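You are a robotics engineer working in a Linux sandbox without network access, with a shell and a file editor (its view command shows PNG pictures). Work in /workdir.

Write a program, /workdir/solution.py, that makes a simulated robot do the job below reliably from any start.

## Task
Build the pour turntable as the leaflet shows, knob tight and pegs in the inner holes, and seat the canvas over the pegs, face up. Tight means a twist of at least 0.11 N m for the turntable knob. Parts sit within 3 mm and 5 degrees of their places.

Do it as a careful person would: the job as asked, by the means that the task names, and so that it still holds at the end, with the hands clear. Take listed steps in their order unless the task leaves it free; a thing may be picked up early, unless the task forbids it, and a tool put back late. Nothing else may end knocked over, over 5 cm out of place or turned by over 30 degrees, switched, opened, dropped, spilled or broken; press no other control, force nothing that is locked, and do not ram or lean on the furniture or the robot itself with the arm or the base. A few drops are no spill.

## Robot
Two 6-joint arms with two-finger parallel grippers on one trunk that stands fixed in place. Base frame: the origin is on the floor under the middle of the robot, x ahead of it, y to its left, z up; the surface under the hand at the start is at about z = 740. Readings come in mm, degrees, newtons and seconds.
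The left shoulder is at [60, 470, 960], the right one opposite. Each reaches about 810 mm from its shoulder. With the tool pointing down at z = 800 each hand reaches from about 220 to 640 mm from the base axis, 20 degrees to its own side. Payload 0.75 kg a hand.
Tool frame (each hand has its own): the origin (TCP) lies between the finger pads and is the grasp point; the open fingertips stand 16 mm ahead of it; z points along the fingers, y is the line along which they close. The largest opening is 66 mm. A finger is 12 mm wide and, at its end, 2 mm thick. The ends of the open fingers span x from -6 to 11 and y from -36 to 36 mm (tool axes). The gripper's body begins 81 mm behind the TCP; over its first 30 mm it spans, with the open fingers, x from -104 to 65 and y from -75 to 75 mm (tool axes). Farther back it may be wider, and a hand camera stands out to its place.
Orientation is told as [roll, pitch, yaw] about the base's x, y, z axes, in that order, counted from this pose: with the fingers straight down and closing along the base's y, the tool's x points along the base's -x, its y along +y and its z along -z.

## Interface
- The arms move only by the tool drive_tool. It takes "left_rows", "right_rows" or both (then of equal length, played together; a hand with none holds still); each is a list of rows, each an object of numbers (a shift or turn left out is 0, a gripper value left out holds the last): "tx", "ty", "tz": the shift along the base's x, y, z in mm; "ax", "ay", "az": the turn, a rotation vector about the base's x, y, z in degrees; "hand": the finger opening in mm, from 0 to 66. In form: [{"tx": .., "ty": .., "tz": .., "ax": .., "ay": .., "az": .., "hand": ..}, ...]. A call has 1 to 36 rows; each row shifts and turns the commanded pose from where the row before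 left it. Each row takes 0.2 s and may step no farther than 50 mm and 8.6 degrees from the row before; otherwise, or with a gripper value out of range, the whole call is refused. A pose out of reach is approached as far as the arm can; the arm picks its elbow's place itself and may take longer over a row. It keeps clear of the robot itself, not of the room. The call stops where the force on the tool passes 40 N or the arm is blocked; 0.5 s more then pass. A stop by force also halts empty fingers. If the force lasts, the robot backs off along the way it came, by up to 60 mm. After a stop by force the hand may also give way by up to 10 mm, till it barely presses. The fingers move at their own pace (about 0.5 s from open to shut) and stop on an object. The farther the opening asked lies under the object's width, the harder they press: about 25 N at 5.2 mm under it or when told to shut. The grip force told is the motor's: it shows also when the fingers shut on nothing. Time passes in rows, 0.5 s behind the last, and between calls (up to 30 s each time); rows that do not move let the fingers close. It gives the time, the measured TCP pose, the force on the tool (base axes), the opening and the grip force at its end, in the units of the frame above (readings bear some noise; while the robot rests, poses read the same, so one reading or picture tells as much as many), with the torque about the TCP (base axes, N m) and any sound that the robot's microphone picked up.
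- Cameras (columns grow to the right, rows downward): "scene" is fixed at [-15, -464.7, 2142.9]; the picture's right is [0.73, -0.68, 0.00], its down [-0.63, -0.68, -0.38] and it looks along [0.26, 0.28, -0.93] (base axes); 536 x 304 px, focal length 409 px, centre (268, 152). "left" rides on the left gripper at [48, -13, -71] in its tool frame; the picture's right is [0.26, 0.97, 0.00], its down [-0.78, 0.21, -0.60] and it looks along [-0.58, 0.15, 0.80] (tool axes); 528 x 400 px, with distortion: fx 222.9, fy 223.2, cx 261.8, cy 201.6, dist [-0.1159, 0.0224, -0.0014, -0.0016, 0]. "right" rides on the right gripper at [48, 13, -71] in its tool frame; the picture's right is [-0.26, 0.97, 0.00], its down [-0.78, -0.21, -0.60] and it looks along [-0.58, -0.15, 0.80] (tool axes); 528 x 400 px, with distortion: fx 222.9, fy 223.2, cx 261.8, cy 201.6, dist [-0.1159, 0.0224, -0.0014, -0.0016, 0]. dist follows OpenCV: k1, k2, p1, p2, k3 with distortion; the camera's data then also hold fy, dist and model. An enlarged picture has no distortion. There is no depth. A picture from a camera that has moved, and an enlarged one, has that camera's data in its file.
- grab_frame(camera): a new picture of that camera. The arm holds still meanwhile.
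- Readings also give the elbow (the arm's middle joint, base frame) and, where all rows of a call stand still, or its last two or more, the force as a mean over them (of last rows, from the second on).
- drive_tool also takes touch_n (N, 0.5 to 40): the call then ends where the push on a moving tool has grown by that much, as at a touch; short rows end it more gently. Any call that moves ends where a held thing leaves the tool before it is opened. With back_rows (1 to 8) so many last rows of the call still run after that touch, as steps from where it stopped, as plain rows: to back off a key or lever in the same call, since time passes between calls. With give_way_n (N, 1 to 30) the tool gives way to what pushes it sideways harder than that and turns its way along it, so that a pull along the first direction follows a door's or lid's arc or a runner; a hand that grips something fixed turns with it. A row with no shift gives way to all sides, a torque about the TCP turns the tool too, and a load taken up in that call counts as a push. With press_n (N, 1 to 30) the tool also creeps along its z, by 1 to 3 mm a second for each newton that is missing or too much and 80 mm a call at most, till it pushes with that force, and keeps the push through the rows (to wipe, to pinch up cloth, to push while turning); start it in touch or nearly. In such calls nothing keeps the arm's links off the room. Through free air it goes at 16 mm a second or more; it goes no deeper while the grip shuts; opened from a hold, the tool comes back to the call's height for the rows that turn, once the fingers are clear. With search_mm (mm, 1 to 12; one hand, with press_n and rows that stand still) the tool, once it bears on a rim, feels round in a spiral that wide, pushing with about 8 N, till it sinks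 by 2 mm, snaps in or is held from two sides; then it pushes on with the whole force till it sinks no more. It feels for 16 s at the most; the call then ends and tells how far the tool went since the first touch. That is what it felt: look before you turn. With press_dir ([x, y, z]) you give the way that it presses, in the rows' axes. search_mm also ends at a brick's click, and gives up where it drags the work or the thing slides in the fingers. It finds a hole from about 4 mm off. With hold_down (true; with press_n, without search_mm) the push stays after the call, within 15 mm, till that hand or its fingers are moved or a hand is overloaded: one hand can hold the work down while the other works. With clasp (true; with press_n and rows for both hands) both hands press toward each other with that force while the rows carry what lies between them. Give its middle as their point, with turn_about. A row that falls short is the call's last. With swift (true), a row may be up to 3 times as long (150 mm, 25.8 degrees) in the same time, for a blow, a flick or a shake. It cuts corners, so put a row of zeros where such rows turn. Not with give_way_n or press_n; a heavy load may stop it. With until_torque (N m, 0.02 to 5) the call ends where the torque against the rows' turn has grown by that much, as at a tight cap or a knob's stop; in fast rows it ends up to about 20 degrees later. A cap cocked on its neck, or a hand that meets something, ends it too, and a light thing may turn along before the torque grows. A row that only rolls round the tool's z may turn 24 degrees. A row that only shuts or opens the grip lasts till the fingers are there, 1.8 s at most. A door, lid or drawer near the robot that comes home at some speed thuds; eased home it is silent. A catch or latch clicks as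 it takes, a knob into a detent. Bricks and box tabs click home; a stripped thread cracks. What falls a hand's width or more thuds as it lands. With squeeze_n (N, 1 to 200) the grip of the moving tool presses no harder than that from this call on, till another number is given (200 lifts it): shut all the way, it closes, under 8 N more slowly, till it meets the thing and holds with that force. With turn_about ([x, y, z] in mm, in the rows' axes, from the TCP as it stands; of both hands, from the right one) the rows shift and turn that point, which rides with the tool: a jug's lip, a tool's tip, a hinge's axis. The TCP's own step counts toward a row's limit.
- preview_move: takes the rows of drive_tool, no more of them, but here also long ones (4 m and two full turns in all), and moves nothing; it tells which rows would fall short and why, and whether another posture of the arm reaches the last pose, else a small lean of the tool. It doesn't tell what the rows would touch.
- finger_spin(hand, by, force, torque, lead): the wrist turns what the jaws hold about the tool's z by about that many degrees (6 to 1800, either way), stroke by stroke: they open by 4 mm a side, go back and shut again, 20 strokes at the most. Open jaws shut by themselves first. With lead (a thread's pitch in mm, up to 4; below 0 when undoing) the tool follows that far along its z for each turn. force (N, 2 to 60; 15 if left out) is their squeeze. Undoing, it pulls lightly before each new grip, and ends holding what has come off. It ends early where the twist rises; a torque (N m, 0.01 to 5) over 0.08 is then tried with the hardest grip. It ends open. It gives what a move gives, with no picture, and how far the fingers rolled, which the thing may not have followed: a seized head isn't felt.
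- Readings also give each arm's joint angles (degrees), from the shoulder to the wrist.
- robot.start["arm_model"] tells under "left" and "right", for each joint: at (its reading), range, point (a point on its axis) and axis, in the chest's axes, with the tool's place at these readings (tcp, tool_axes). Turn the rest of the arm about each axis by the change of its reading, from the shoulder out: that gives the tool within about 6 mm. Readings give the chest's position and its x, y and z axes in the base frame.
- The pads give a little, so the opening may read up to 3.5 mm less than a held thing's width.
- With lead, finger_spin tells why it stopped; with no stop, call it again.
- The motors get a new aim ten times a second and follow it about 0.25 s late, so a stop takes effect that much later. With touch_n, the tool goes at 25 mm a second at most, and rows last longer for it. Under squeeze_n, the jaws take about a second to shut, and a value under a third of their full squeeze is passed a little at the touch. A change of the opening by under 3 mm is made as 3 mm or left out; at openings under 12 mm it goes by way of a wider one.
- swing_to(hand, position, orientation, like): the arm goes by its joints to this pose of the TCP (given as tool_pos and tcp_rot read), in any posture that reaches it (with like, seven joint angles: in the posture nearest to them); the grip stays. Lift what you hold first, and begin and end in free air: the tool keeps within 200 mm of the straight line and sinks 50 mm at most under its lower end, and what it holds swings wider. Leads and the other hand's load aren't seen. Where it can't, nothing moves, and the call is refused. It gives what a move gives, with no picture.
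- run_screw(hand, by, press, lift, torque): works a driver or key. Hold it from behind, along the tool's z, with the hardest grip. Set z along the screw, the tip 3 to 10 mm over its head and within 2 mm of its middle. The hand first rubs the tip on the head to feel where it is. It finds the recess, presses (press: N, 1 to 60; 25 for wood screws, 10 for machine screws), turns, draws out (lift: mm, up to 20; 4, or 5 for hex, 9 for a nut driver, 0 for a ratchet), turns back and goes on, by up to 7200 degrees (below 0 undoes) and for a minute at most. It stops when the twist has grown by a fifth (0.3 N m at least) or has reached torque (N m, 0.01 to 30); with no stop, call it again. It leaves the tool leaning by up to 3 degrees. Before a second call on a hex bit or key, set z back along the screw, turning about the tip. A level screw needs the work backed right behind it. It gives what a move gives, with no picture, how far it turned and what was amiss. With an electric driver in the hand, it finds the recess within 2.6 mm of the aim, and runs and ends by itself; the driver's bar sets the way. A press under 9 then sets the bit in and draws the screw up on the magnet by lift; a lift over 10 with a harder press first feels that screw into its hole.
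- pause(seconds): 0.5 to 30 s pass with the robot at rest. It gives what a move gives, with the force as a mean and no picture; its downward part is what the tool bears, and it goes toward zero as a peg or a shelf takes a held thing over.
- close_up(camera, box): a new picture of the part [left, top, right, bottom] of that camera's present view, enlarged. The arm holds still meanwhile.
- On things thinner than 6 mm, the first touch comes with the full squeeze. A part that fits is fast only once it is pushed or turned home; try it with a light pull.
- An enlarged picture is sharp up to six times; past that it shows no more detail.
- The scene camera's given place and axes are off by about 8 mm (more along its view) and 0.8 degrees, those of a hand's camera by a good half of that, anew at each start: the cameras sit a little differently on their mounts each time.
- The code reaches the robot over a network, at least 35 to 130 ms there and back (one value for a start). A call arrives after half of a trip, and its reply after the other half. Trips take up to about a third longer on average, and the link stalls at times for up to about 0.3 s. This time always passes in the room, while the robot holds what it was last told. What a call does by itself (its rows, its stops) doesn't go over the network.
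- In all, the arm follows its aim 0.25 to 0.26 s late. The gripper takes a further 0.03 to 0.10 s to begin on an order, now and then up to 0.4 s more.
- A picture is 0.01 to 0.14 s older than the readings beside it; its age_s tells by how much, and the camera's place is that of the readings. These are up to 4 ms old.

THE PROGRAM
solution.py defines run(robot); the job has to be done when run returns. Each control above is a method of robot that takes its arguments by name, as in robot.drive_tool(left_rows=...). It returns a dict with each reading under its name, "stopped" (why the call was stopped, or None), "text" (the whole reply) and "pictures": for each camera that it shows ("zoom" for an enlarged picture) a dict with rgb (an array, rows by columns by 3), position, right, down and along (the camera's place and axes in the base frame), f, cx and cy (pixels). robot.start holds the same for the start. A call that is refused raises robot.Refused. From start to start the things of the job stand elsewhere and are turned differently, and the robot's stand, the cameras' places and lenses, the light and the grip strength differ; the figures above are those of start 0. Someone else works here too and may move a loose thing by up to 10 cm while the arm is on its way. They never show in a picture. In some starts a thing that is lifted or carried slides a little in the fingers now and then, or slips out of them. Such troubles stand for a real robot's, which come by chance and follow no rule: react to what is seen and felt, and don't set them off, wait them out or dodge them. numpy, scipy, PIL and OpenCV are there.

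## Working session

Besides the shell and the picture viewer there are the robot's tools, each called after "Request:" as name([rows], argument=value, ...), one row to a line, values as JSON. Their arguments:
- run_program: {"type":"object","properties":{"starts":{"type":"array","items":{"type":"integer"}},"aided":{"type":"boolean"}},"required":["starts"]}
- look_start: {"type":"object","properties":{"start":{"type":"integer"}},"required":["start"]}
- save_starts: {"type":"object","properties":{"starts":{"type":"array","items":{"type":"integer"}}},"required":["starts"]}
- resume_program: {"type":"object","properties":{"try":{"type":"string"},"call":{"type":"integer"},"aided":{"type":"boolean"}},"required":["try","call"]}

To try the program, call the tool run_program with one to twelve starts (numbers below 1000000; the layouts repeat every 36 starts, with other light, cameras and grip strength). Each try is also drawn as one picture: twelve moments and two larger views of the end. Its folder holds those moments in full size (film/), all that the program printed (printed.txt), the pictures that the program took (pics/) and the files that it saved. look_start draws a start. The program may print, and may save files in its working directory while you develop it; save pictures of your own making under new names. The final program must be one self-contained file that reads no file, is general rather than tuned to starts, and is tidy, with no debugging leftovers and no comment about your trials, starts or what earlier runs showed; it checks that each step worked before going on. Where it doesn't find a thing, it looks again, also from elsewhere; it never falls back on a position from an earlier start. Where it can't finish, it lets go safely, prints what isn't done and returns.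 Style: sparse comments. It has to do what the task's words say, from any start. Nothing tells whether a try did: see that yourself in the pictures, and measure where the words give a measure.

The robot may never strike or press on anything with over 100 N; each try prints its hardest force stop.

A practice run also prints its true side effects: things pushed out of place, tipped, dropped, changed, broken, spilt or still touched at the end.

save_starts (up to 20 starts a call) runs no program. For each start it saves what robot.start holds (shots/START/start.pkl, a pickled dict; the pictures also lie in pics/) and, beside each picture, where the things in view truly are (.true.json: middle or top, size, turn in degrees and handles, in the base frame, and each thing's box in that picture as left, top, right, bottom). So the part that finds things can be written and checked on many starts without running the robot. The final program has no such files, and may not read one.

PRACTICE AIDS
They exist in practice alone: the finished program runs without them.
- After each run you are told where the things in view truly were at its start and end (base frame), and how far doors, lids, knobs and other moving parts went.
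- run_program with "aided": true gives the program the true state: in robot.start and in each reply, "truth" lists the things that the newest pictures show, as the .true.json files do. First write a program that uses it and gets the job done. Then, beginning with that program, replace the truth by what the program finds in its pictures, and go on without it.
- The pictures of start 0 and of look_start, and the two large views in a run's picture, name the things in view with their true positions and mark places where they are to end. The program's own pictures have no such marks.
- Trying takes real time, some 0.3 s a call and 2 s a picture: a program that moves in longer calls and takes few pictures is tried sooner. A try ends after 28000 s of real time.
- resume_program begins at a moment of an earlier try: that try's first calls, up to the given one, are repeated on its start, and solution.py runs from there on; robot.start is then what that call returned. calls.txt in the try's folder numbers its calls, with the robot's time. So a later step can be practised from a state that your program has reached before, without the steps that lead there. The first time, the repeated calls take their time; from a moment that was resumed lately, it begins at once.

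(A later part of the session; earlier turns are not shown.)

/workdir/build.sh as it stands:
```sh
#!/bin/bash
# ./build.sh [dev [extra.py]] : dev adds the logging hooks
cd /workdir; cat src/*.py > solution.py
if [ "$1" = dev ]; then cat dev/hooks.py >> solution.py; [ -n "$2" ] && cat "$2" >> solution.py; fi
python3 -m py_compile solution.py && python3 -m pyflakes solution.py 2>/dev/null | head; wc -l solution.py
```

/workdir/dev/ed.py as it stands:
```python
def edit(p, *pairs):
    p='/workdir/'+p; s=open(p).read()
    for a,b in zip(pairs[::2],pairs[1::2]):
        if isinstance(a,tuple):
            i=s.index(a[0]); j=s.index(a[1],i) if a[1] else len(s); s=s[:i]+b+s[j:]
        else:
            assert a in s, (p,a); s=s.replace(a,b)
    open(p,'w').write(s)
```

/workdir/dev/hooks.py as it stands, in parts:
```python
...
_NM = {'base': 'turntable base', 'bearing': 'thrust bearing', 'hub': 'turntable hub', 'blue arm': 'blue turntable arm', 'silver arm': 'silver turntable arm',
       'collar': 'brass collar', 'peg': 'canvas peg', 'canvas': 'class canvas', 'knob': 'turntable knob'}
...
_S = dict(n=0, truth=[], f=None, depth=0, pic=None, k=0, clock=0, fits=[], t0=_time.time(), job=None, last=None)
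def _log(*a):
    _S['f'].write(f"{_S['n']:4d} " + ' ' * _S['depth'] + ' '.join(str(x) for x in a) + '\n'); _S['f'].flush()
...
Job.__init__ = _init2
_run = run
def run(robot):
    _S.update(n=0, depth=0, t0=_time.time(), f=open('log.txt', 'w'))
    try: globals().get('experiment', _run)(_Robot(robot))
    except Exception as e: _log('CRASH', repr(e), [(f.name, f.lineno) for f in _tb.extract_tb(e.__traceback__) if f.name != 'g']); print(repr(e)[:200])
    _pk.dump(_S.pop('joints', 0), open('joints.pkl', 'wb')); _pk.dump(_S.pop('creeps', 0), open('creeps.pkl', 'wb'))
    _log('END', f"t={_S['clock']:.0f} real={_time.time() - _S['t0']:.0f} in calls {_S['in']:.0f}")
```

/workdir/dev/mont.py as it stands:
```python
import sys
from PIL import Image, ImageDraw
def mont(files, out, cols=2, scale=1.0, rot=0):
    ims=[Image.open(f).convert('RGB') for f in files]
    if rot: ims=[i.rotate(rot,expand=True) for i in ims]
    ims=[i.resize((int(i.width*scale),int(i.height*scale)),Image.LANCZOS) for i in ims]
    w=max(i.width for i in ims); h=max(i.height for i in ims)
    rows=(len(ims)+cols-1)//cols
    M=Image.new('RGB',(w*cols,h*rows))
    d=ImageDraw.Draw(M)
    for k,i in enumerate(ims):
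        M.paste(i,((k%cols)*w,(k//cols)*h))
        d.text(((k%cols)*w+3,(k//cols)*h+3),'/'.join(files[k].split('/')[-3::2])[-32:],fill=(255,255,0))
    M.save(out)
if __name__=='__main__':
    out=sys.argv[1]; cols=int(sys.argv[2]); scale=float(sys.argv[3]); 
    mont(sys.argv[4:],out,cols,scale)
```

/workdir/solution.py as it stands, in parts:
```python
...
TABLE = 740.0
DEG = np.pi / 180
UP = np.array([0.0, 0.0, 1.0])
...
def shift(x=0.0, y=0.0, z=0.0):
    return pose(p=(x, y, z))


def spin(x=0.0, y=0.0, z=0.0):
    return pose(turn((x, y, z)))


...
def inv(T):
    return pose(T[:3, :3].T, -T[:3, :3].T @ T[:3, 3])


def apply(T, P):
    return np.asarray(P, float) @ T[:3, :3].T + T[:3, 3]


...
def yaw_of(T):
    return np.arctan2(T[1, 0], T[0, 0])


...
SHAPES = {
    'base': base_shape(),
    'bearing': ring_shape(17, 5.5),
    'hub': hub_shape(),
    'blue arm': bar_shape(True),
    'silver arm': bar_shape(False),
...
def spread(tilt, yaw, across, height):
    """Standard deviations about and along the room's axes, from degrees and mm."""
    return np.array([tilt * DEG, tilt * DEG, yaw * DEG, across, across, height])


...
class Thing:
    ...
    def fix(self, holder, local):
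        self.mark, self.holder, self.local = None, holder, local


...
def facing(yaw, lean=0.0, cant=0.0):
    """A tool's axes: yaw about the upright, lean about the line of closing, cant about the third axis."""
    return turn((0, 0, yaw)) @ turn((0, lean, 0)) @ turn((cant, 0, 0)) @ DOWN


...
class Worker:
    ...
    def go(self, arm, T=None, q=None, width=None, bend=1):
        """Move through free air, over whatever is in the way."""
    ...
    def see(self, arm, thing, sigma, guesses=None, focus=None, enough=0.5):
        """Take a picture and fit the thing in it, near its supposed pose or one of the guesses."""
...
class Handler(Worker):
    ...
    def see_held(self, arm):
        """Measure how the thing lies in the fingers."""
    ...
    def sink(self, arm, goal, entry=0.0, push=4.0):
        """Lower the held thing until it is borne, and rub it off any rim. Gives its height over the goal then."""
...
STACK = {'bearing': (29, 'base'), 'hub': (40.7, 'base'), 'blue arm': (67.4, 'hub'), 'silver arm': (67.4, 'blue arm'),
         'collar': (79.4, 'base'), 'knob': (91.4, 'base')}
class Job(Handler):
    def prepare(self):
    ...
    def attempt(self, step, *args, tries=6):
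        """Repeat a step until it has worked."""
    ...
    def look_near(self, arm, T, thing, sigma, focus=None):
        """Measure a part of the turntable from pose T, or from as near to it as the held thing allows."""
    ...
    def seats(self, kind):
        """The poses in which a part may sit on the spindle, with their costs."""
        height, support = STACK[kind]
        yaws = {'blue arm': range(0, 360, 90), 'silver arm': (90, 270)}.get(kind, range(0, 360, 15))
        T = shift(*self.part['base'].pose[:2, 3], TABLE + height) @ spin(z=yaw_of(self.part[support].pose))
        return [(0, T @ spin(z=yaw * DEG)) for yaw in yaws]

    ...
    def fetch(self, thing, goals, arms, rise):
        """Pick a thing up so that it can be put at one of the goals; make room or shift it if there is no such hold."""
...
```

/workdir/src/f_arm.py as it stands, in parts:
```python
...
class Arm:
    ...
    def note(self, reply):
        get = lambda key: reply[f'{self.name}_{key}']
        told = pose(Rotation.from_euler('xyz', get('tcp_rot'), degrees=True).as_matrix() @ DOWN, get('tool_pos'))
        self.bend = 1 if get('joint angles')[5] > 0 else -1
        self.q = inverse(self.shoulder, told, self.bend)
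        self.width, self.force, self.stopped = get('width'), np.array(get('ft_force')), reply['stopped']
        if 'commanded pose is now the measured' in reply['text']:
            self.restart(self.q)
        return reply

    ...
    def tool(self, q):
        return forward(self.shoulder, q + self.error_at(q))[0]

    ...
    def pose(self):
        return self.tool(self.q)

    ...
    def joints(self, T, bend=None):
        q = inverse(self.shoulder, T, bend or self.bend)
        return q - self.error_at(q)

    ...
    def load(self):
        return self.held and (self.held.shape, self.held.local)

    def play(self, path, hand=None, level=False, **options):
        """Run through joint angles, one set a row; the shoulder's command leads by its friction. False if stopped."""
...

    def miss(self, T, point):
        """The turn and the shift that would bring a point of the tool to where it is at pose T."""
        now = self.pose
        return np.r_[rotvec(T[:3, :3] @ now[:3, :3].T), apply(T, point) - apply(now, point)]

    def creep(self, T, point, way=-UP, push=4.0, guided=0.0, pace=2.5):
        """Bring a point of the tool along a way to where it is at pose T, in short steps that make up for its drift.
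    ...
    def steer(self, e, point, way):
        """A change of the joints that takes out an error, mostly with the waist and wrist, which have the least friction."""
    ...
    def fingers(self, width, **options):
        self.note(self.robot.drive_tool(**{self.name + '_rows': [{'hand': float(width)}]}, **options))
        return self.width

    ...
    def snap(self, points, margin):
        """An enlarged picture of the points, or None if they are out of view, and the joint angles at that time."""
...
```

```bash
cd /workdir && grep -v 'learn\|  see \| see r\| see l\|see_fing' runs/023_start1/log.txt | cut -c1-330 | sed -n '5,200p'
```

```text
  39 calibrate left dq [-1.1  0.2  0.4  2.4  1.3 -1. ] sag [0.0, -0.0, -0.12, -0.27, -0.26, 0.0]
  46 read_map base[386, 31] bear[566, -124] hub[379, -198] blue[259, -272] silv[296, -350] coll[521, -186] knob[549, -276] canv[409, 259] rack[228, 260] leaf[633, 10] peg[250, -16] peg[264, 332] peg[252, 417] peg[266, 269]
  46 attempt place_base [] t=82 real=66
  46  base_spot [385.8  31.3] -> [384. -42.] []
  46  plan base right cost 0.2 lean 9 open 28 q [56. 56. 50.  2. 63. -3.] -> [384. -42. 740.] q [52. 43. 77.  3. 50. -8.]
  58  creep -> -0.2 n 8 entry: lat 1.4 1.9 1.2 ang 0.2 F0 3.0 after: maxlat 2.3 maxFxy 12.8 maxF 0.0 end F 3.0 3.2 3.1
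  59  take width 9.6
  62  inspect base
  65  base_spot [378.5 -27.7] -> [378.5 -27.7] []
  65 attempt stack ['bearing'] t=116 real=89
  65  inspect bearing
  68  plan bearing right cost 1.3 lean 26 open 52 q [ 29.  53.  67.  22.  38. -43.] -> [378. -28. 769.] q [ 58.  38.  91. -24.  30.  51.]
  82  creep -> -1.4 n 10 entry: lat 0.4 0.7 0.5 ang 0.5 F0 5.9 after: maxlat 0.5 maxFxy 8.6 maxF 0.0 end F 5.9 5.4 6.2
  83  take width 30.7
 105  creep -> 65.8 n 15 entry: lat 1.2 1.1 0.8 ang 0.2 F0 1.7 after: maxlat 1.0 maxFxy 4.0 maxF 2.9 end F 2.2 6.7 12.6
 109  rub True (0.0,0.1,-0.1|13) (-0.8,-0.7,-0.8|1) (-1.0,-0.7,-0.9|2) (-0.3,-0.1,-2.0|2)
 135  creep -> 3.6 n 26 entry: lat 0.2 ang 0.2 F0 2.9 after: maxlat 1.2 maxFxy 7.9 maxF 3.8 end F 2.6 6.0 10.5
 137 attempt stack ['hub'] t=188 real=160
 137  inspect hub
 140  plan hub right cost 1.9 lean 0 open 66 q [ 39.  33. 102.   2.  44. -19.] -> [378. -28. 781.] q [53. 49. 60.  2. 69. -3.]
 154  creep -> -0.6 n 10 entry: lat 2.3 0.6 1.2 ang 0.4 F0 2.8 after: maxlat 1.2 maxFxy 1.7 maxF 0.0 end F 2.5 2.7 3.2
 155  take width 53.3
 197  creep -> 3.1 n 35 entry: lat 0.2 0.7 0.9 ang 0.2 F0 1.6 after: maxlat 0.9 maxFxy 3.0 maxF 2.3 end F 1.7 3.9 9.3
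 199 attempt stack ['blue arm'] t=251 real=220
 199  inspect blue arm
 202  plan blue arm right cost 5.7 lean 0 open 38 q [ 38.  16. 140.   2.  23. -49.] -> [379. -28. 807.] q [ 51.  42.  71.   2.  66. -36.]
 216  creep -> -0.5 n 10 entry: lat 1.0 1.7 1.2 ang 0.3 F0 3.3 after: maxlat 1.6 maxFxy 2.6 maxF 0.0 end F 3.3 3.2 3.8
 217  take width 19.5
 248  creep -> 2.5 n 24 entry: lat 0.2 0.4 0.4 ang 0.2 F0 1.0 after: maxlat 1.3 maxFxy 4.3 maxF 1.7 end F 1.7 2.4 10.3
 250 attempt stack ['silver arm'] t=302 real=273
 250  plan silver arm right cost 2.7 lean 0 open 38 q [ 19.  15. 141.   2.  23. -70.] -> [379. -28. 807.] q [56. 43. 68.  2. 67. 56.]
 263  creep -> 0.0 n 9 entry: lat 0.4 1.0 2.3 ang 0.3 F0 3.3 after: maxlat 2.3 maxFxy 1.1 maxF 0.0 end F 4.0 3.3 2.5
 264  take width 19.5
 286  creep -> 21.2 n 15 entry: lat 0.2 0.0 0.7 ang 0.5 F0 -0.2 after: maxlat 1.5 maxFxy 5.6 maxF 1.8 end F 1.8 1.3 5.5
 289  rub True (0.3,0.4,-0.3|1) (0.6,-0.3,-0.9|3) (0.7,-1.0,-1.6|1)
 297  creep -> 2.4 n 8 entry: lat 0.2 ang 0.3 F0 1.2 after: maxlat 0.9 maxFxy 4.1 maxF 1.9 end F 0.8 1.2 7.2
 299 attempt stack ['collar'] t=354 real=337
 299  plan collar right cost 6.3 lean 0 open 44 q [ 31.  54.  62.   2.  63. -13.] -> [379. -28. 819.] q [ 53.  47.  59.   2.  73. -34.]
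 313  creep -> -1.2 n 10 entry: lat 1.1 0.1 0.2 ang 0.1 F0 2.1 after: maxlat 0.8 maxFxy 5.1 maxF 0.0 end F 1.8 2.1 2.0
 314  take width 24.8
 341  creep -> 3.2 n 20 entry: lat 0.8 0.7 1.0 ang 0.4 F0 2.0 after: maxlat 1.5 maxFxy 8.1 maxF 2.9 end F 2.5 6.3 14.7
 343 inspect knob
 346 plan knob right cost 1.1 lean 0 open 52 q [20. 50. 68.  2. 60.  7.] -> [379. -29. 831.] q [53. 46. 59.  2. 74. 23.]
 360 creep -> -1.5 n 10 entry: lat 0.6 0.8 0.3 ang 0.1 F0 2.2 after: maxlat 0.7 maxFxy 6.9 maxF 0.0 end F 2.6 2.3 2.2
 361 take width 32.9
 379 creep -> 13.3 n 11 entry: lat 0.5 0.5 0.5 ang 0.1 F0 2.3 after: maxlat 0.5 maxFxy 2.5 maxF 0.0 end F 0.0 2.9 6.7
 380 height 10.314708031288319 local [ 1.2  0.  15.9] [([386.0, -27.0, 847.0], -54.0, 0)] [53.1 44.9 58.6  2.6 75.5 22.5]
 381 TEXT ['clock: 510.3', 'fingers rolled: 180.0', 'strokes: 5']
 382 [378.2 -25.4 861.1] [ 53.   45.7  56.6   3.4  77.3 125.2] 66.0 [([386.0, -27.0, 846.0], 115.0, 0)] [([386.0, -27.0, 790.0], 126.0, 0)] [([385.0, -27.0, 813.0], -90.0, 0)]
 383 STOPPED the arm has no room for the strokes
 383 TEXT ['clock: 538.0', 'fingers rolled: 33.0', 'strokes: 4', 'stopped: the arm has no room for the strokes']
 384 [380.8 -25.1 862.6] [ 52.6  45.7  56.3   3.7  77.3 175.5] 33.2 [([386.0, -27.0, 846.0], 85.0, 0)] [([386.0, -27.0, 790.0], 126.0, 0)] [([385.0, -27.0, 813.0], -90.0, 0)]
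 385 STOPPED the arm has no room for the strokes
 385 TEXT ['clock: 589.4', 'fingers rolled: 3.0', 'strokes: 3', 'stopped: the arm has no room for the strokes']
 386 [377.6 -21.1 841.3] [ 52.9  47.9  56.3   4.6  75.6 128. ] 30.4 [([386.0, -27.0, 846.0], 79.0, 0)] [([386.0, -27.0, 790.0], 126.0, 0)] [([385.0, -27.0, 813.0], -90.0, 0)]
 387 STOPPED the arm has no room for the strokes
 387 TEXT ['clock: 626.1', 'fingers rolled: 105.0', 'strokes: 4', 'stopped: the arm has no room for the strokes']
 388 [379.1 -28.1 839.2] [ 52.5  47.9  56.7   3.9  76.4 147.8] 29.8 [([386.0, -27.0, 845.0], -24.0, 0)] [([386.0, -27.0, 790.0], 126.0, 0)] [([385.0, -27.0, 813.0], -90.0, 0)]
 389 TEXT ['clock: 686.0', 'fingers rolled: 278.0', 'strokes: 7']
 390 [378.7 -29.4 839.8] [ 52.3  48.4  55.7   4.4  78.  156.3] 45.9 [([386.0, -27.0, 845.0], 62.0, 0)] [([386.0, -27.0, 790.0], 126.0, 0)] [([386.0, -26.0, 813.0], -83.0, 0)]
 390 clock: 686.0
left_tool_pos: [67.6, 231.8, 1020.0]
left_tcp_rot: [0.2, -0.1, -87.9]
left_ft_force: [-0.1, 0.2, -0.2]
left_mean force: [0.03, -0.35, -0.06]
left_ft_torque: [0.01, 0.0, -0.03]
left_width: 66.0
left_gripper_force: 0.0
left_joint angles: [88.3, -22.4, 0.0, 120.1, -0.2, 82.2, 0.4]
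left_elbow: [57.9, 528.9, 1260.1]
right_tool_pos: [383.2, -26.9, 841.9]
right_tcp_rot: [-4.7, -0.2, -104.9]
right_ft_force: [1.1, 1.7, -0.3]
right_mean force: [1.7, 2.43, 0.84]
right_ft_torque: [-0.08, 0.03, 0.02]
right_width: 45.9
right_gripper_force: 0.1
right_joint angles: [52.4, 48.5, 0.0, 55.6, 4.4, 77.9, 156.2]
right_elbow: [220.9, -261.1, 1114.0]
chest position: [-0.2, -0.2, 960.1]
chest axes: [[1.0, 0.0, 0.0], [0.0, 1.0, 0.0], [0.0, 0.0, 1.0]]
fingers rolled: 278.0
strokes: 7
 393 attempt set_peg ['peg'] t=689 real=810
 393  inspect peg
 398  plan peg left cost 4.7 lean 34 open 41 q [  6.  21. 138. -30.  50. 164.] -> [ 380. -121.  809.] q [-56.  55.  50. -23.  45.  39.]
 412  creep -> -0.2 n 10 entry: lat 0.4 0.3 0.6 ang 0.1 F0 3.3 after: maxlat 0.6 maxFxy 1.8 maxF 0.0 end F 2.9 3.3 3.5
 413  take width 21.7
 436  creep -> 0.5 n 16 entry: lat 0.6 0.7 0.9 ang 0.3 F0 1.8 after: maxlat 1.4 maxFxy 6.1 maxF 4.8 end F 4.8 4.0 4.4
 438 attempt set_peg ['peg'] t=755 real=875
 438  inspect peg
 442  plan peg none
 442  move_aside peg
 442   plan peg none
 442   TROUBLE the peg cannot be reached
 442  plan peg none
 442  move_aside peg
 442   plan peg none
 442   TROUBLE the peg cannot be reached
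 442  plan peg none
 442  move_aside peg
 442   plan peg none
 442   TROUBLE the peg cannot be reached
 442 CRASH Trouble('the peg cannot be reached') [('run', 1832), ('experiment', 1854), ('attempt', 1520), ('set_peg', 1696), ('fetch', 1660), ('move_aside', 1492)]
 442 END t=762 real=909 in calls 846
```

View /workdir/runs/023_start1/film.png

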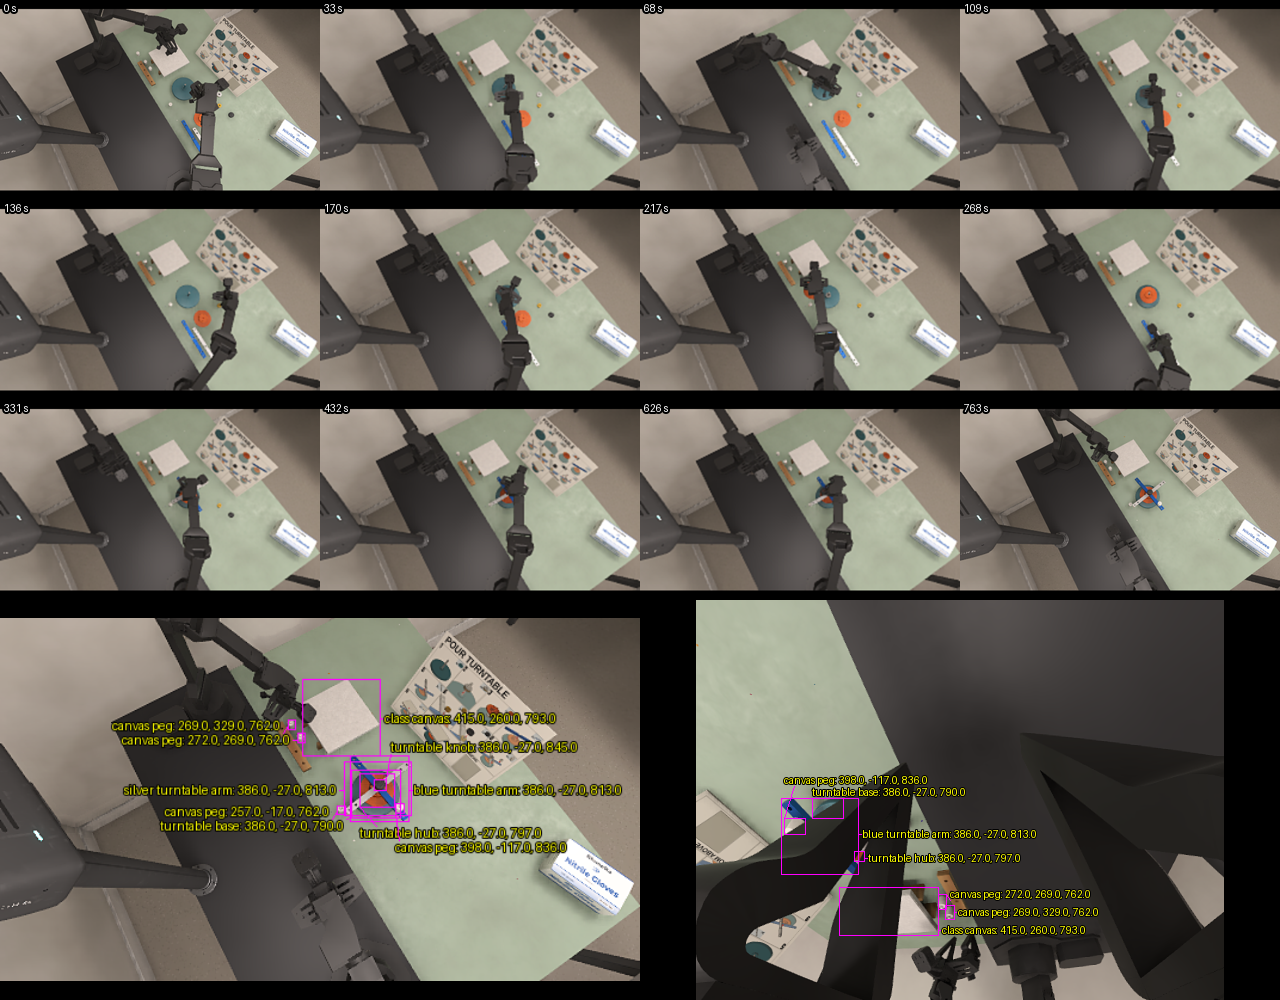

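```bash
cd /workdir && grep -v 'learn\|  see \| see r\| see l\|see_fing\|^left_\|^right_\|^chest' runs/023_start6/log.txt | cut -c1-250 | sed -n '7,200p' | grep -v 'n 10 entry\|take width\|inspect'; ls runs/023_start1/x_* runs/023_start6/x_*; python3 dev/mont.py view/a.png 4 0.55 runs/023_start1/x_*.jpg
```

```text
  43 attempt place_base [] t=86 real=68
  43  base_spot [479.1 -90.2] -> [464. -90.] []
  43  plan base right cost 0.1 lean 9 open 28 q [42. 49. 66.  1. 55. -5.] -> [464. -90. 740.] q [43. 46. 70.  1. 53. -4.]
  56  creep -> -0.5 n 9 entry: lat 1.6 0.5 0.3 ang 0.3 F0 2.4 after: maxlat 1.0 maxFxy 3.9 maxF 0.0 end F 1.9 2.3 2.7
  63  base_spot [472.1 -92.9] -> [464. -90.] []
  63 attempt stack ['bearing'] t=119 real=89
  65  plan bearing right cost 0.5 lean 9 open 52 q [ 4. 53. 64. -0. 53.  3.] -> [472. -93. 769.] q [42. 47. 69.  1. 53. -6.]
  77  creep -> 0.3 n 8 entry: lat 0.8 1.4 2.6 ang 0.0 F0 3.4 after: maxlat 2.6 maxFxy 8.0 maxF 0.0 end F 3.0 3.7 4.0
  99  creep -> 65.8 n 14 entry: lat 1.1 1.1 1.2 ang 0.1 F0 1.5 after: maxlat 1.2 maxFxy 1.9 maxF 2.2 end F 2.2 2.9 7.3
 101  rub True (0.2,0.3,-0.1|6) (-1.2,-0.7,-2.2|1)
 127  creep -> 3.0 n 26 entry: lat 0.3 ang 0.2 F0 2.1 after: maxlat 1.2 maxFxy 4.8 maxF 2.8 end F 1.9 5.7 7.7
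 129 attempt stack ['hub'] t=191 real=154
 132  plan hub right cost 2.0 lean 9 open 66 q [ 22.  46.  77.   8.  49. -44.] -> [472. -93. 781.] q [42. 45. 69.  1. 56. -4.]
 145  creep -> -0.2 n 9 entry: lat 1.7 1.3 1.9 ang 0.7 F0 2.9 after: maxlat 1.9 maxFxy 3.9 maxF 0.0 end F 3.2 2.3 2.6
 188  creep -> 2.5 n 35 entry: lat 0.6 0.8 0.2 ang 0.2 F0 1.2 after: maxlat 0.7 maxFxy 2.5 maxF 5.3 end F 1.8 4.0 9.6
 190 attempt stack ['blue arm'] t=258 real=217
 192  plan blue arm right cost 3.2 lean 9 open 38 q [ 37.  27. 117.  14.  30. -64.] -> [472. -93. 807.] q [ 38.  39.  76.   7.  56. -43.]
 205  creep -> -0.0 n 9 entry: lat 0.4 0.6 0.3 ang 0.3 F0 3.2 after: maxlat 0.4 maxFxy 4.3 maxF 0.0 end F 3.3 2.3 2.7
 238  creep -> 2.5 n 25 entry: lat 0.6 0.7 0.8 ang 0.1 F0 0.6 after: maxlat 1.1 maxFxy 3.7 maxF 4.7 end F 4.7 5.7 10.4
 240 attempt stack ['silver arm'] t=311 real=267
 243  plan silver arm right cost 2.3 lean 0 open 38 q [ -3.  36.  99.   1.  44. -73.] -> [473. -93. 807.] q [44. 47. 62.  1. 70. 56.]
 256  creep -> -0.9 n 9 entry: lat 1.6 0.9 1.7 ang 0.3 F0 2.6 after: maxlat 2.0 maxFxy 6.3 maxF 0.0 end F 2.4 2.8 1.8
 290  creep -> 0.7 n 26 entry: lat 0.4 0.5 0.3 ang 0.1 F0 0.5 after: maxlat 1.0 maxFxy 2.9 maxF 4.8 end F 4.8 5.6 11.0
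 292 attempt stack ['collar'] t=367 real=325
 295  plan collar right cost 6.7 lean 18 open 44 q [17. 55. 62. -7. 45. 20.] -> [473. -91. 819.] q [ 38.  39.  75.  14.  50. -46.]
 308  creep -> -1.9 n 9 entry: lat 1.4 1.9 1.7 ang 0.6 F0 4.6 after: maxlat 1.7 maxFxy 8.5 maxF 0.0 end F 5.1 3.1 5.0
 330  creep -> 16.0 n 14 entry: lat 0.4 0.4 0.6 ang 0.2 F0 2.0 after: maxlat 1.1 maxFxy 2.2 maxF 2.5 end F 2.1 2.7 8.4
 334  rub True (0.1,0.2,-0.0|12) (0.0,0.1,-0.0|6) (-1.3,-0.9,-0.5|1) (-0.4,-1.1,-2.9|1)
 340  creep -> 3.0 n 6 entry: lat 0.2 ang 0.1 F0 1.6 after: maxlat 0.6 maxFxy 3.4 maxF 2.6 end F 2.4 2.8 10.6
 345 plan knob none
 345 turn_table 40.0
 353 plan knob none
 353 move_aside knob
 353  plan knob right cost 7.0 lean 26 open 52 q [ 32.  63.  47. -10.  44.  21.] -> [ 515. -275.  740.] q [ 15.  37. 100.  40.  30. -85.]
 366  creep -> 0.0 n 9 entry: lat 0.9 0.5 0.2 ang 0.6 F0 6.3 after: maxlat 0.2 maxFxy 9.8 maxF 0.0 end F 7.3 6.6 6.3
 383  creep -> 4.5 n 11 entry: lat 1.0 1.0 1.6 ang 0.8 F0 2.4 after: maxlat 1.6 maxFxy 7.4 maxF 0.0 end F 2.1 4.5 8.0
 388 plan knob right cost 1.4 lean 0 open 52 q [ 23.  45.  81.   1.  53. -24.] -> [472. -90. 831.] q [ 42.  50.  52.   1.  77. -45.]
 401 creep -> -0.0 n 9 entry: lat 0.3 0.7 0.4 ang 0.3 F0 2.4 after: maxlat 0.9 maxFxy 1.7 maxF 0.0 end F 1.8 2.3 1.6
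 420 height 10.630434666446263 local [ 3.5  0.4 16.5] [([477.0, -93.0, 847.0], -168.0, 0)] [ 42.3  49.   51.2   0.7  78.6 -44.6]
 421 TEXT ['clock: 538.9', 'fingers rolled: 180.0', 'strokes: 2']
 422 [472.4 -93.6 857.5] [ 42.   48.7  51.9   0.6  78.8 135. ] 50.8 [([477.0, -93.0, 846.0], 12.0, 0)] [([477.0, -93.0, 790.0], -80.0, 0)] [([477.0, -93.0, 813.0], -65.0, 0)]
 423 STOPPED the arm has no room for the strokes
 423 TEXT ['clock: 575.0', 'fingers rolled: 40.0', 'strokes: 4', 'stopped: the arm has no room for the strokes']
 424 [471.5 -92.5 863.4] [ 42.   48.7  50.8   1.   80.1 170. ] 32.8 [([477.0, -93.0, 846.0], -27.0, 0)] [([477.0, -93.0, 790.0], -80.0, 0)] [([477.0, -93.0, 813.0], -65.0, 0)]
 425 TEXT ['clock: 638.7', 'fingers rolled: 63.0', 'strokes: 4']
 426 [475.2 -91.1 856.2] [ 41.5  50.1  49.7   2.   79.8 175.1] 65.8 [([477.0, -93.0, 846.0], -87.0, 0)] [([477.0, -93.0, 790.0], -80.0, 0)] [([477.0, -93.0, 813.0], -65.0, 0)]
 427 STOPPED the arm has no room for the strokes
 427 TEXT ['clock: 667.9', 'fingers rolled: 3.0', 'strokes: 3', 'stopped: the arm has no room for the strokes']
 428 [474.2 -89.6 862.4] [ 41.5  50.2  48.2   2.4  81.5 175.4] 32.8 [([477.0, -93.0, 846.0], -88.0, 0)] [([477.0, -93.0, 790.0], -80.0, 0)] [([477.0, -93.0, 813.0], -65.0, 0)]
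 429 TEXT ['clock: 727.2', 'fingers rolled: 123.0', 'strokes: 4']
 430 [475.7 -93.2 836.3] [ 41.   51.2  51.3   3.   77.4 175.4] 65.5 [([477.0, -93.0, 845.0], 155.0, 0)] [([477.0, -93.0, 790.0], -80.0, 0)] [([477.0, -92.0, 813.0], -64.0, 0)]
 430 clock: 727.2
fingers rolled: 123.0
strokes: 4
 433 attempt set_peg ['peg'] t=731 real=804
 437  plan peg left cost 11.0 lean 50 open 41 q [  9.  34. 122. -52.  61. 156.] -> [556. -53. 809.] q [-53.  63.  41.  42.  38. -57.]
 475  creep -> -1.1 n 16 entry: lat 1.3 1.8 1.8 ang 0.5 F0 1.9 after: maxlat 1.8 maxFxy 14.2 maxF 3.8 end F 3.8 3.9 4.4
 477 attempt set_peg ['peg'] t=800 real=877
 481  plan peg none
 481  move_aside peg
 481   plan peg none
 481   TROUBLE the peg cannot be reached
 481  plan peg none
 481  move_aside peg
 481   plan peg none
 481   TROUBLE the peg cannot be reached
 481  plan peg none
 481  move_aside peg
 481   plan peg none
 481   TROUBLE the peg cannot be reached
 481 CRASH Trouble('the peg cannot be reached') [('run', 1832), ('experiment', 1854), ('attempt', 1520), ('set_peg', 1696), ('fetch', 1660), ('move_aside', 1492)]
 481 END t=806 real=904 in calls 844
runs/023_start1/x_0380_touch.jpg
runs/023_start1/x_0382_spin.jpg
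runs/023_start1/x_0384_spin.jpg
runs/023_start1/x_0386_spin.jpg
runs/023_start1/x_0388_spin.jpg
runs/023_start1/x_0390_spin.jpg
runs/023_start1/x_0393_after.jpg
runs/023_start6/x_0420_touch.jpg
runs/023_start6/x_0422_spin.jpg
runs/023_start6/x_0424_spin.jpg
runs/023_start6/x_0426_spin.jpg
runs/023_start6/x_0428_spin.jpg
runs/023_start6/x_0430_spin.jpg
runs/023_start6/x_0433_after.jpg
```

View /workdir/view/a.png

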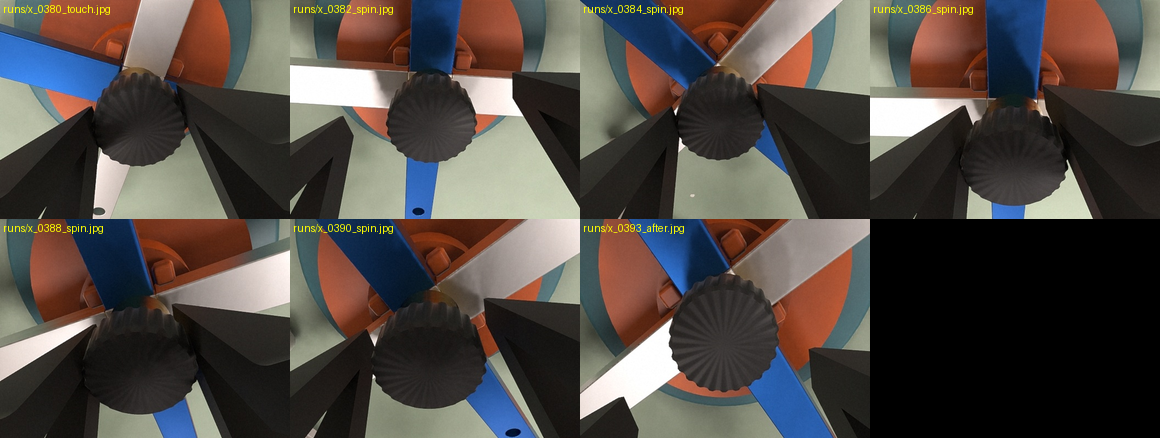

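```bash
cd /workdir && cat build.sh; sed -n '380,386p' runs/023_start1/calls.txt | cut -c1-200; cat dev/layout.py; python3 - <<'E'
exec(open('/workdir/dev/ed.py').read())
edit('src/f_arm.py',
"self.width, self.force, self.stopped = get('width'), np.array(get('ft_force')), reply['stopped']",
"self.width, self.stopped = get('width'), reply['stopped']\n        self.force, self.torque = np.array(get('ft_force')), np.array(get('ft_torque'))",
"    def miss(self, T, point):",
'''    def roll(self, to, pace=8.2, **options):
        """Turn the last joint alone, that many degrees a row."""
        goal = np.r_[self.want[:5], to]
        n = int(abs(to - self.want[5]) / (pace * DEG)) + 1
        return self.play(list(np.linspace(self.want, goal, n + 1)[1:]), level=True, **options)

    def miss(self, T, point):''')
s=open('dev/hooks.py').read()
s=s.replace("_run = run\n", '''import io as _io, base64 as _b64, zlib as _zl
def _save(job):
    class P(_pk.Pickler):
        def persistent_id(s, o):
            if o is job.robot: return 'robot'
            if isinstance(o, type) and globals().get(o.__name__) is o: return 'g:' + o.__name__
            if isinstance(o, Shape): return 's:' + next(k for k, v in SHAPES.items() if v is o)
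    slim = lambda p: dict(p, rgb=np.zeros(p['rgb'].shape, np.uint8))
    for arm in job.arms: arm.lens = slim(arm.lens)
    f = _io.BytesIO(); P(f).dump((job, {k: slim(p) for k, p in job.robot.start['pictures'].items()}, _S['n']))
    open(f"state_{_S['n']:04d}.bin", 'wb').write(_zl.compress(f.getvalue()))
def _load(robot, data):
    class U(_pk.Unpickler):
        def persistent_load(s, i): return robot if i == 'robot' else globals()[i[2:]] if i[0] == 'g' else SHAPES[i[2:]]
    job, pictures, _S['n'] = U(_io.BytesIO(_zl.decompress(data))).load()
    robot.start = dict(robot.start, pictures=pictures); _S['job'] = job
    return job
def resumed(robot): return _load(robot, _b64.b64decode(_STATE))
_attempt = Job.attempt
def _attempt2(s, *a, **k): _save(s); return _attempt(s, *a, **k)
Job.attempt = _attempt2
def shot(arm, name, P=None, margin=25):
    pic, _ = arm.snap(apply(arm.pose, [(0, 0, 10), (10, 20, 16), (-10, -20, 16)]) if P is None else P, margin)
    if pic: cv2.imwrite(f"x_{_S['n']:04d}_{name}.jpg", pic.rgb[..., ::-1])
def tr(*names): return [(t['centre'], t['yaw'], t['tilt']) for name in names for t in _S['truth'] if t['name'] == _NM[name]]
_run = run
''').replace("print(repr(e)[:200])\n", "print(repr(e)[:200])\n    if _S['job']: _save(_S['job'])\n")
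open('dev/hooks.py','w').write(s)
open('build.sh','w').write('''#!/bin/bash
# ./build.sh [dev [experiment.py [state.bin]]]
cd /workdir
cat src/*.py > solution.py
if [ "$1" = dev ]; then
  cat dev/hooks.py >> solution.py
  [ -n "$2" ] && cat "$2" >> solution.py
  [ -n "$3" ] && echo "_STATE = '$(base64 -w0 $3)'" >> solution.py
fi
python3 -c "import ast;ast.parse(open('solution.py').read())" && wc -l solution.py
''')
E
cat > dev/x4.py <<'E'
def experiment(robot):
    job = Job(robot); job.prepare(); job.attempt(job.place_base)
    for kind in list(STACK)[:5]: job.attempt(job.stack, kind, tries=3)
    _save(job)
    knob, base, arm = job.part['knob'], job.part['base'], job.right
    hold = job.fetch(knob, lambda: job.seats('knob'), [arm], 35)
    over = lambda goal: shift(z=35) @ goal @ inv(knob.local)
    goal = min((g for _, g in job.seats('knob')), key=lambda g: abs(arm.joints(over(g), 1)[5] + 140 * DEG))
    goal = job.look_near(arm, over(goal), base, spread(0.3, 0.1, 1.5, 0.5)) @ inv(base.pose) @ goal
    job.go(arm, over(goal)); job.see_held(arm)
    h = job.sink(arm, goal, -10, 3); _log('height', h, 'local', knob.local[:3, 3], tr('knob'), arm.q / DEG); _save(job)
    st = lambda tag: _log(tag, 'p', arm.pose[:3, 3], 'q6', round(arm.q[5] / DEG, 1), round(arm.want[5] / DEG, 1), 'w', arm.width, 'F', arm.force, 'T', arm.torque.tolist())
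    K = arm.tool(arm.want) @ knob.local
    for a0 in (0, 90, 180):
        arm.play([arm.joints(shift(z=-a / 360) @ K @ spin(z=-a * DEG) @ inv(knob.local)) for a in np.linspace(a0, a0 + 90, 13)[1:]], level=True); st('first')
    knob.fix(base, inv(base.pose) @ shift(z=8) @ goal); arm.held = None
    arm.fingers(46)
    for stroke in range(12):
        arm.roll(-145 * DEG)
        sight = job.see(arm, knob, spread(0.5, 0.1, 1.5, 1.5)); _log(tr('knob', 'base', 'blue arm'))
        if sight: knob.local = inv(base.pose) @ sight.pose; _log('knob at', knob.pose[:3, 3], 'in hand', (inv(arm.pose) @ knob.pose)[:3, 3])
        T = pose(facing(yaw_of(arm.pose) + np.pi), (*knob.pose[:2, 3], TABLE + 93 + 16))
        if stroke == 0: arm.creep(T, np.array([0, 0, 10.]))
        else:
            e = arm.miss(T, np.array([0, 0, 10.])); e[5] = 0
            arm.bias = arm.bias + 0.7 * arm.steer(e, np.array([0, 0, 10.]), -UP); arm.play([arm.want], level=True)
        st('open'); _save(job); arm.fingers(0); st('shut')
        ok = arm.roll(145 * DEG, until_torque=0.12); st('rolled')
        if not ok: _log(_S['last']['text'].split('chest axes')[1][:600]); break
        arm.fingers(46)
    shot(arm, 'tight'); _log(tr('knob', 'base', 'blue arm'))
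E
./build.sh dev dev/x4.py
```

```text
#!/bin/bash
# ./build.sh [dev [extra.py]] : dev adds the logging hooks
cd /workdir; cat src/*.py > solution.py
if [ "$1" = dev ]; then cat dev/hooks.py >> solution.py; [ -n "$2" ] && cat "$2" >> solution.py; fi
python3 -m py_compile solution.py && python3 -m pyflakes solution.py 2>/dev/null | head; wc -l solution.py
380 440.4 s close_up
381 510.3 s finger_spin
382 510.4 s close_up
383 538.0 s finger_spin
384 538.1 s close_up
385 589.4 s finger_spin
386 589.5 s close_up
import json, glob, numpy as np, cv2, sys
def things(s):
    out=[]
    for f in glob.glob(f'/workdir/shots/{s}/pics/*.true.json'):
        for t in json.load(open(f))['things']:
            if not any(o['name']==t['name'] and o['centre']==t['centre'] for o in out): out.append(t)
    return out
if __name__=='__main__':
    tiles=[]; k=0.3
    col={'turntable base':(140,120,40),'thrust bearing':(160,160,160),'turntable hub':(30,110,240),'blue turntable arm':(230,80,0),'silver turntable arm':(150,150,150),'brass collar':(0,190,220),'canvas peg':(200,0,200),'class canvas':(100,100,100),'turntable knob':(0,0,0),'turntable leaflet':(0,160,0)}
    for s in range(24):
        im=np.full((220,390,3),255,np.uint8)
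        P=lambda x,y:(int((600-y)*k),int((860-x)*k))
        for y in (470,-470): cv2.circle(im,P(60,y),int(590*k),(200,220,255),1)
        line=f'{s}:'
        for t in things(s):
            x,y,z=t['centre']; n=t['name']
            if 'arm' in n or 'class' in n or 'leaf' in n:
                a=np.radians(t['yaw']); u=np.array([np.cos(a),np.sin(a)]); v=np.array([-u[1],u[0]])
                cv2.polylines(im,[np.array([P(*(np.array([x,y])+i*u*t['size'][0]/2+j*v*t['size'][1]/2)) for i,j in ((1,1),(1,-1),(-1,-1),(-1,1))])],True,col[n],2)
            else: cv2.circle(im,P(x,y),int(t['size'][0]/2*k),(0,0,255) if t['tilt'] else col[n],-1)
            if t['tilt']: line+=f' TILT {n} {t["centre"]} {t["yaw"]} {t["tilt"]}'
            if n=='turntable base': line+=f' base {x,y} R {np.hypot(x-60,y+470):.0f} L {np.hypot(x-60,y-470):.0f}'
            if n=='class canvas': line+=f' canvas {x,y} {t["yaw"]}'
        print(line, 'pegs',sum(t['name']=='canvas peg' for t in things(s)))
        cv2.putText(im,str(s),(3,15),0,.5,(0,0,0)); cv2.rectangle(im,(0,0),(389,219),(0,0,0)); tiles.append(im)
    cv2.imwrite('view/a.png',np.vstack([np.hstack(tiles[i:i+4]) for i in range(0,24,4)]))
1899 solution.py
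```

Request:
run_program(starts=[1], aided=true)

```text
start 1: the program ran to its end; ended at 353 s after 266 calls; force stops 0; side effects: none; picture: runs/024_start1/film.png
truly, at the start (base frame, mm): turntable base middle [393.0, 32.0, 790.0], turned 105.0 degrees; thrust bearing middle [575.0, -123.0, 746.0], turned -6.0 degrees; turntable hub middle [388.0, -199.0, 756.0], turned 90.0 degrees; blue turntable arm middle [267.0, -273.0, 746.0], turned -92.0 degrees; silver turntable arm middle [305.0, -350.0, 746.0], turned -90.0 degrees; brass collar middle [531.0, -186.0, 746.0], turned 136.0 degrees; canvas peg middle [257.0, 413.0, 762.0], turned 86.0 degrees; canvas peg middle [269.0, 329.0, 762.0], turned 87.0 degrees; canvas peg middle [272.0, 269.0, 762.0], turned 144.0 degrees; canvas peg middle [257.0, -17.0, 762.0], turned -114.0 degrees; class canvas middle [415.0, 260.0, 793.0], turned -90.0 degrees; turntable knob middle [560.0, -276.0, 747.0], turned -72.0 degrees
truly, at the end (base frame, mm): turntable base middle [388.0, -26.0, 790.0], turned 123.0 degrees; turntable hub middle [388.0, -27.0, 797.0], turned 93.0 degrees; blue turntable arm middle [270.0, -230.0, 750.0], turned -89.0 degrees; silver turntable arm middle [305.0, -350.0, 746.0], turned -90.0 degrees; brass collar middle [531.0, -186.0, 746.0], turned 136.0 degrees; canvas peg middle [257.0, 413.0, 762.0], turned 86.0 degrees; canvas peg middle [269.0, 329.0, 762.0], turned 87.0 degrees; canvas peg middle [272.0, 269.0, 762.0], turned 144.0 degrees; canvas peg middle [257.0, -17.0, 762.0], turned -114.0 degrees; class canvas middle [415.0, 260.0, 793.0], turned -90.0 degrees; turntable knob middle [560.0, -276.0, 747.0], turned -72.0 degrees
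Trying again: the blue arm slipped out of the fingers.
Trying again: the fingers did not get hold of the blue arm.
Trouble('the blue arm is no longer where it was')
```

```bash
cd /workdir && R=$(ls -d runs/* | tail -1); grep -v 'learn\|see_fing' $R/log.txt | cut -c1-250 | sed -n '/inspect knob/,$p'; ls $R/state*; grep -c . $R/calls.txt; grep 'TROUBLE\|rub\|STOP' $R/log.txt | cut -c1-200
```

```text
runs/024_start1/state_0047.bin
runs/024_start1/state_0066.bin
runs/024_start1/state_0133.bin
runs/024_start1/state_0193.bin
runs/024_start1/state_0266.bin
266
 214  STOPPED stopped in row 9 (right hand): the held thing left the tool; the commanded pose is now the measured one
 249  TROUBLE the fingers did not get hold of the blue arm
 266  TROUBLE the blue arm is no longer where it was
```

```bash
cd /workdir && R=runs/024_start1; cut -c1-220 $R/log.txt | sed -n "/attempt stack \['blue/,\$p"; ls $R/ov | tail -22 | grep jpg; python3 dev/mont.py view/a.png 4 0.38 $(ls $R/ov/*.jpg | tail -8)
```

```text
 193 attempt stack ['blue arm'] t=251 real=194
 193  inspect blue arm
 195   see r blue arm share 0.89 n 291 d 197 off 3.9 err [-6.  -2.7  0.2] yaw 1.3 tilt 0.3/0
 195   learn blue arm [ 261.4 -275.3  740. ] err [-5.6 -2.3  0. ] yaw 1.2 tilt 0.1/0
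 196   see r silver arm share 0.91 n 235 d 187 off 0.5 err [-4.9 -2.  -0.1] yaw 0.7 tilt 0.5/0
 196   learn silver arm [ 300.1 -351.9  740. ] err [-4.9 -1.9 -0. ] yaw 0.7 tilt 0.1/0
 196  plan blue arm right cost 5.7 lean 0 open 38 q [ 39.  16. 140.   2.  23. -49.] -> [380. -27. 807.] q [ 51.  42.  70.   2.  67. -39.]
 198  see r blue arm share 0.88 n 230 d 146 off 0.4 err [-5.5 -2.1 -0.3] yaw 1.2 tilt 0.3/0
 198  learn blue arm [ 261.4 -275.3  739.9] err [-5.6 -2.3 -0.1] yaw 1.2 tilt 0.1/0
 209  creep -> 0.5 n 9 entry: lat 0.5 0.9 1.0 ang 0.3 F0 3.3 after: maxlat 1.0 maxFxy 0.9 maxF 0.0 end F 3.4 3.2 3.4
 210  take width 19.5
 213  see r blue arm share 0.89 n 150 d 112 off 0.9 err [-5.4 -1.6  0.2] yaw 1.0 tilt 1.0/1 moved [ 0.2 -0.2 -0.2  0.8  0.   0.5]
 214  STOPPED stopped in row 9 (right hand): the held thing left the tool; the commanded pose is now the measured one
 214  TEXT ['stopped in row 9 (right hand): the held thing left the tool; the commanded pose is now the measured one']
 214  inspect blue arm
 217   see r blue arm share 0.29 n 188 d 195 off 26.9 FAILED
 219   see r blue arm share 0.29 n 204 d 211 off 18.9 FAILED
 226   read_map base[380, -27] blue[269, -230] silv[300, -352] coll[523, -185] knob[551, -274] canv[408, 259] rack[226, 258] leaf[632, 12] peg[250, -16] peg[260, 332] peg[248, 417] peg[264, 271]
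 228   see r blue arm share 0.40 n 291 d 204 off 9.6 FAILED
 230   see r blue arm share 0.50 n 291 d 205 off 3.8 err [-5.8 -3.8 -3.9] yaw -0.0 tilt 0.2/90
 230   learn blue arm [ 269.3 -233.5  740. ] err [-5.7 -3.5 -4. ] yaw -0.0 tilt 0.0/90
 230  plan blue arm right cost 3.0 lean 0 open 38 q [ 51.  24. 124.   2.  32. 142.] -> [380. -27. 807.] q [ 51.  42.  70.   2.  66. -39.]
 232  see r blue arm share 0.55 n 229 d 148 off 5.0 err [-10.5  -2.5  -3.9] yaw 0.5 tilt 0.6/90
 232  learn blue arm [ 264.4 -232.6  740. ] err [-10.6  -2.6  -4. ] yaw 0.5 tilt 0.1/90
 246  creep -> 0.4 n 12 entry: lat 0.4 0.6 0.4 ang 0.6 F0 2.9 after: maxlat 0.4 maxFxy 1.3 maxF 0.0 end F 2.8 3.0 2.6
 249  TROUBLE the fingers did not get hold of the blue arm
 249  inspect blue arm
 252   see r blue arm share 0.40 n 291 d 200 off 12.7 FAILED
 254   see r blue arm share 0.46 n 291 d 208 off 11.2 FAILED
 261   read_map base[380, -27] blue[265, -232] silv[300, -352] coll[523, -185] knob[551, -274] canv[408, 259] rack[226, 258] leaf[632, 12] peg[250, -16] peg[260, 332] peg[246, 417] peg[264, 271]
 263   see r blue arm share 0.51 n 291 d 208 off 6.1 err [-10.8   0.9  -3.3] yaw 1.1 tilt 0.1/90
 263   learn blue arm [ 259.2 -229.2  740.2] err [-10.8   0.8  -3.8] yaw 1.1 tilt 0.0/90
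 263  plan blue arm right cost 2.4 lean 0 open 38 q [ 53.  23. 124.   2.  31. 142.] -> [380. -27. 807.] q [ 51.  42.  70.   2.  66. -39.]
 266  see r blue arm share 0.41 n 194 d 146 off 7.5 FAILED
 266  TROUBLE the blue arm is no longer where it was
 266 CRASH Trouble('the blue arm is no longer where it was') [('run', 1864), ('experiment', 1871), ('_attempt2', 1855), ('attempt', 1527), ('stack', 1690), ('fetch', 1662), ('pick', 1413), ('take', 1390)]
 266 END t=353 real=270 in calls 239
0198_bluearm.jpg
0213_bluearm.jpg
0217_bluearm.jpg
0219_bluearm.jpg
0228_bluearm.jpg
0230_bluearm.jpg
0232_bluearm.jpg
0252_bluearm.jpg
0254_bluearm.jpg
0263_bluearm.jpg
0266_bluearm.jpg
```

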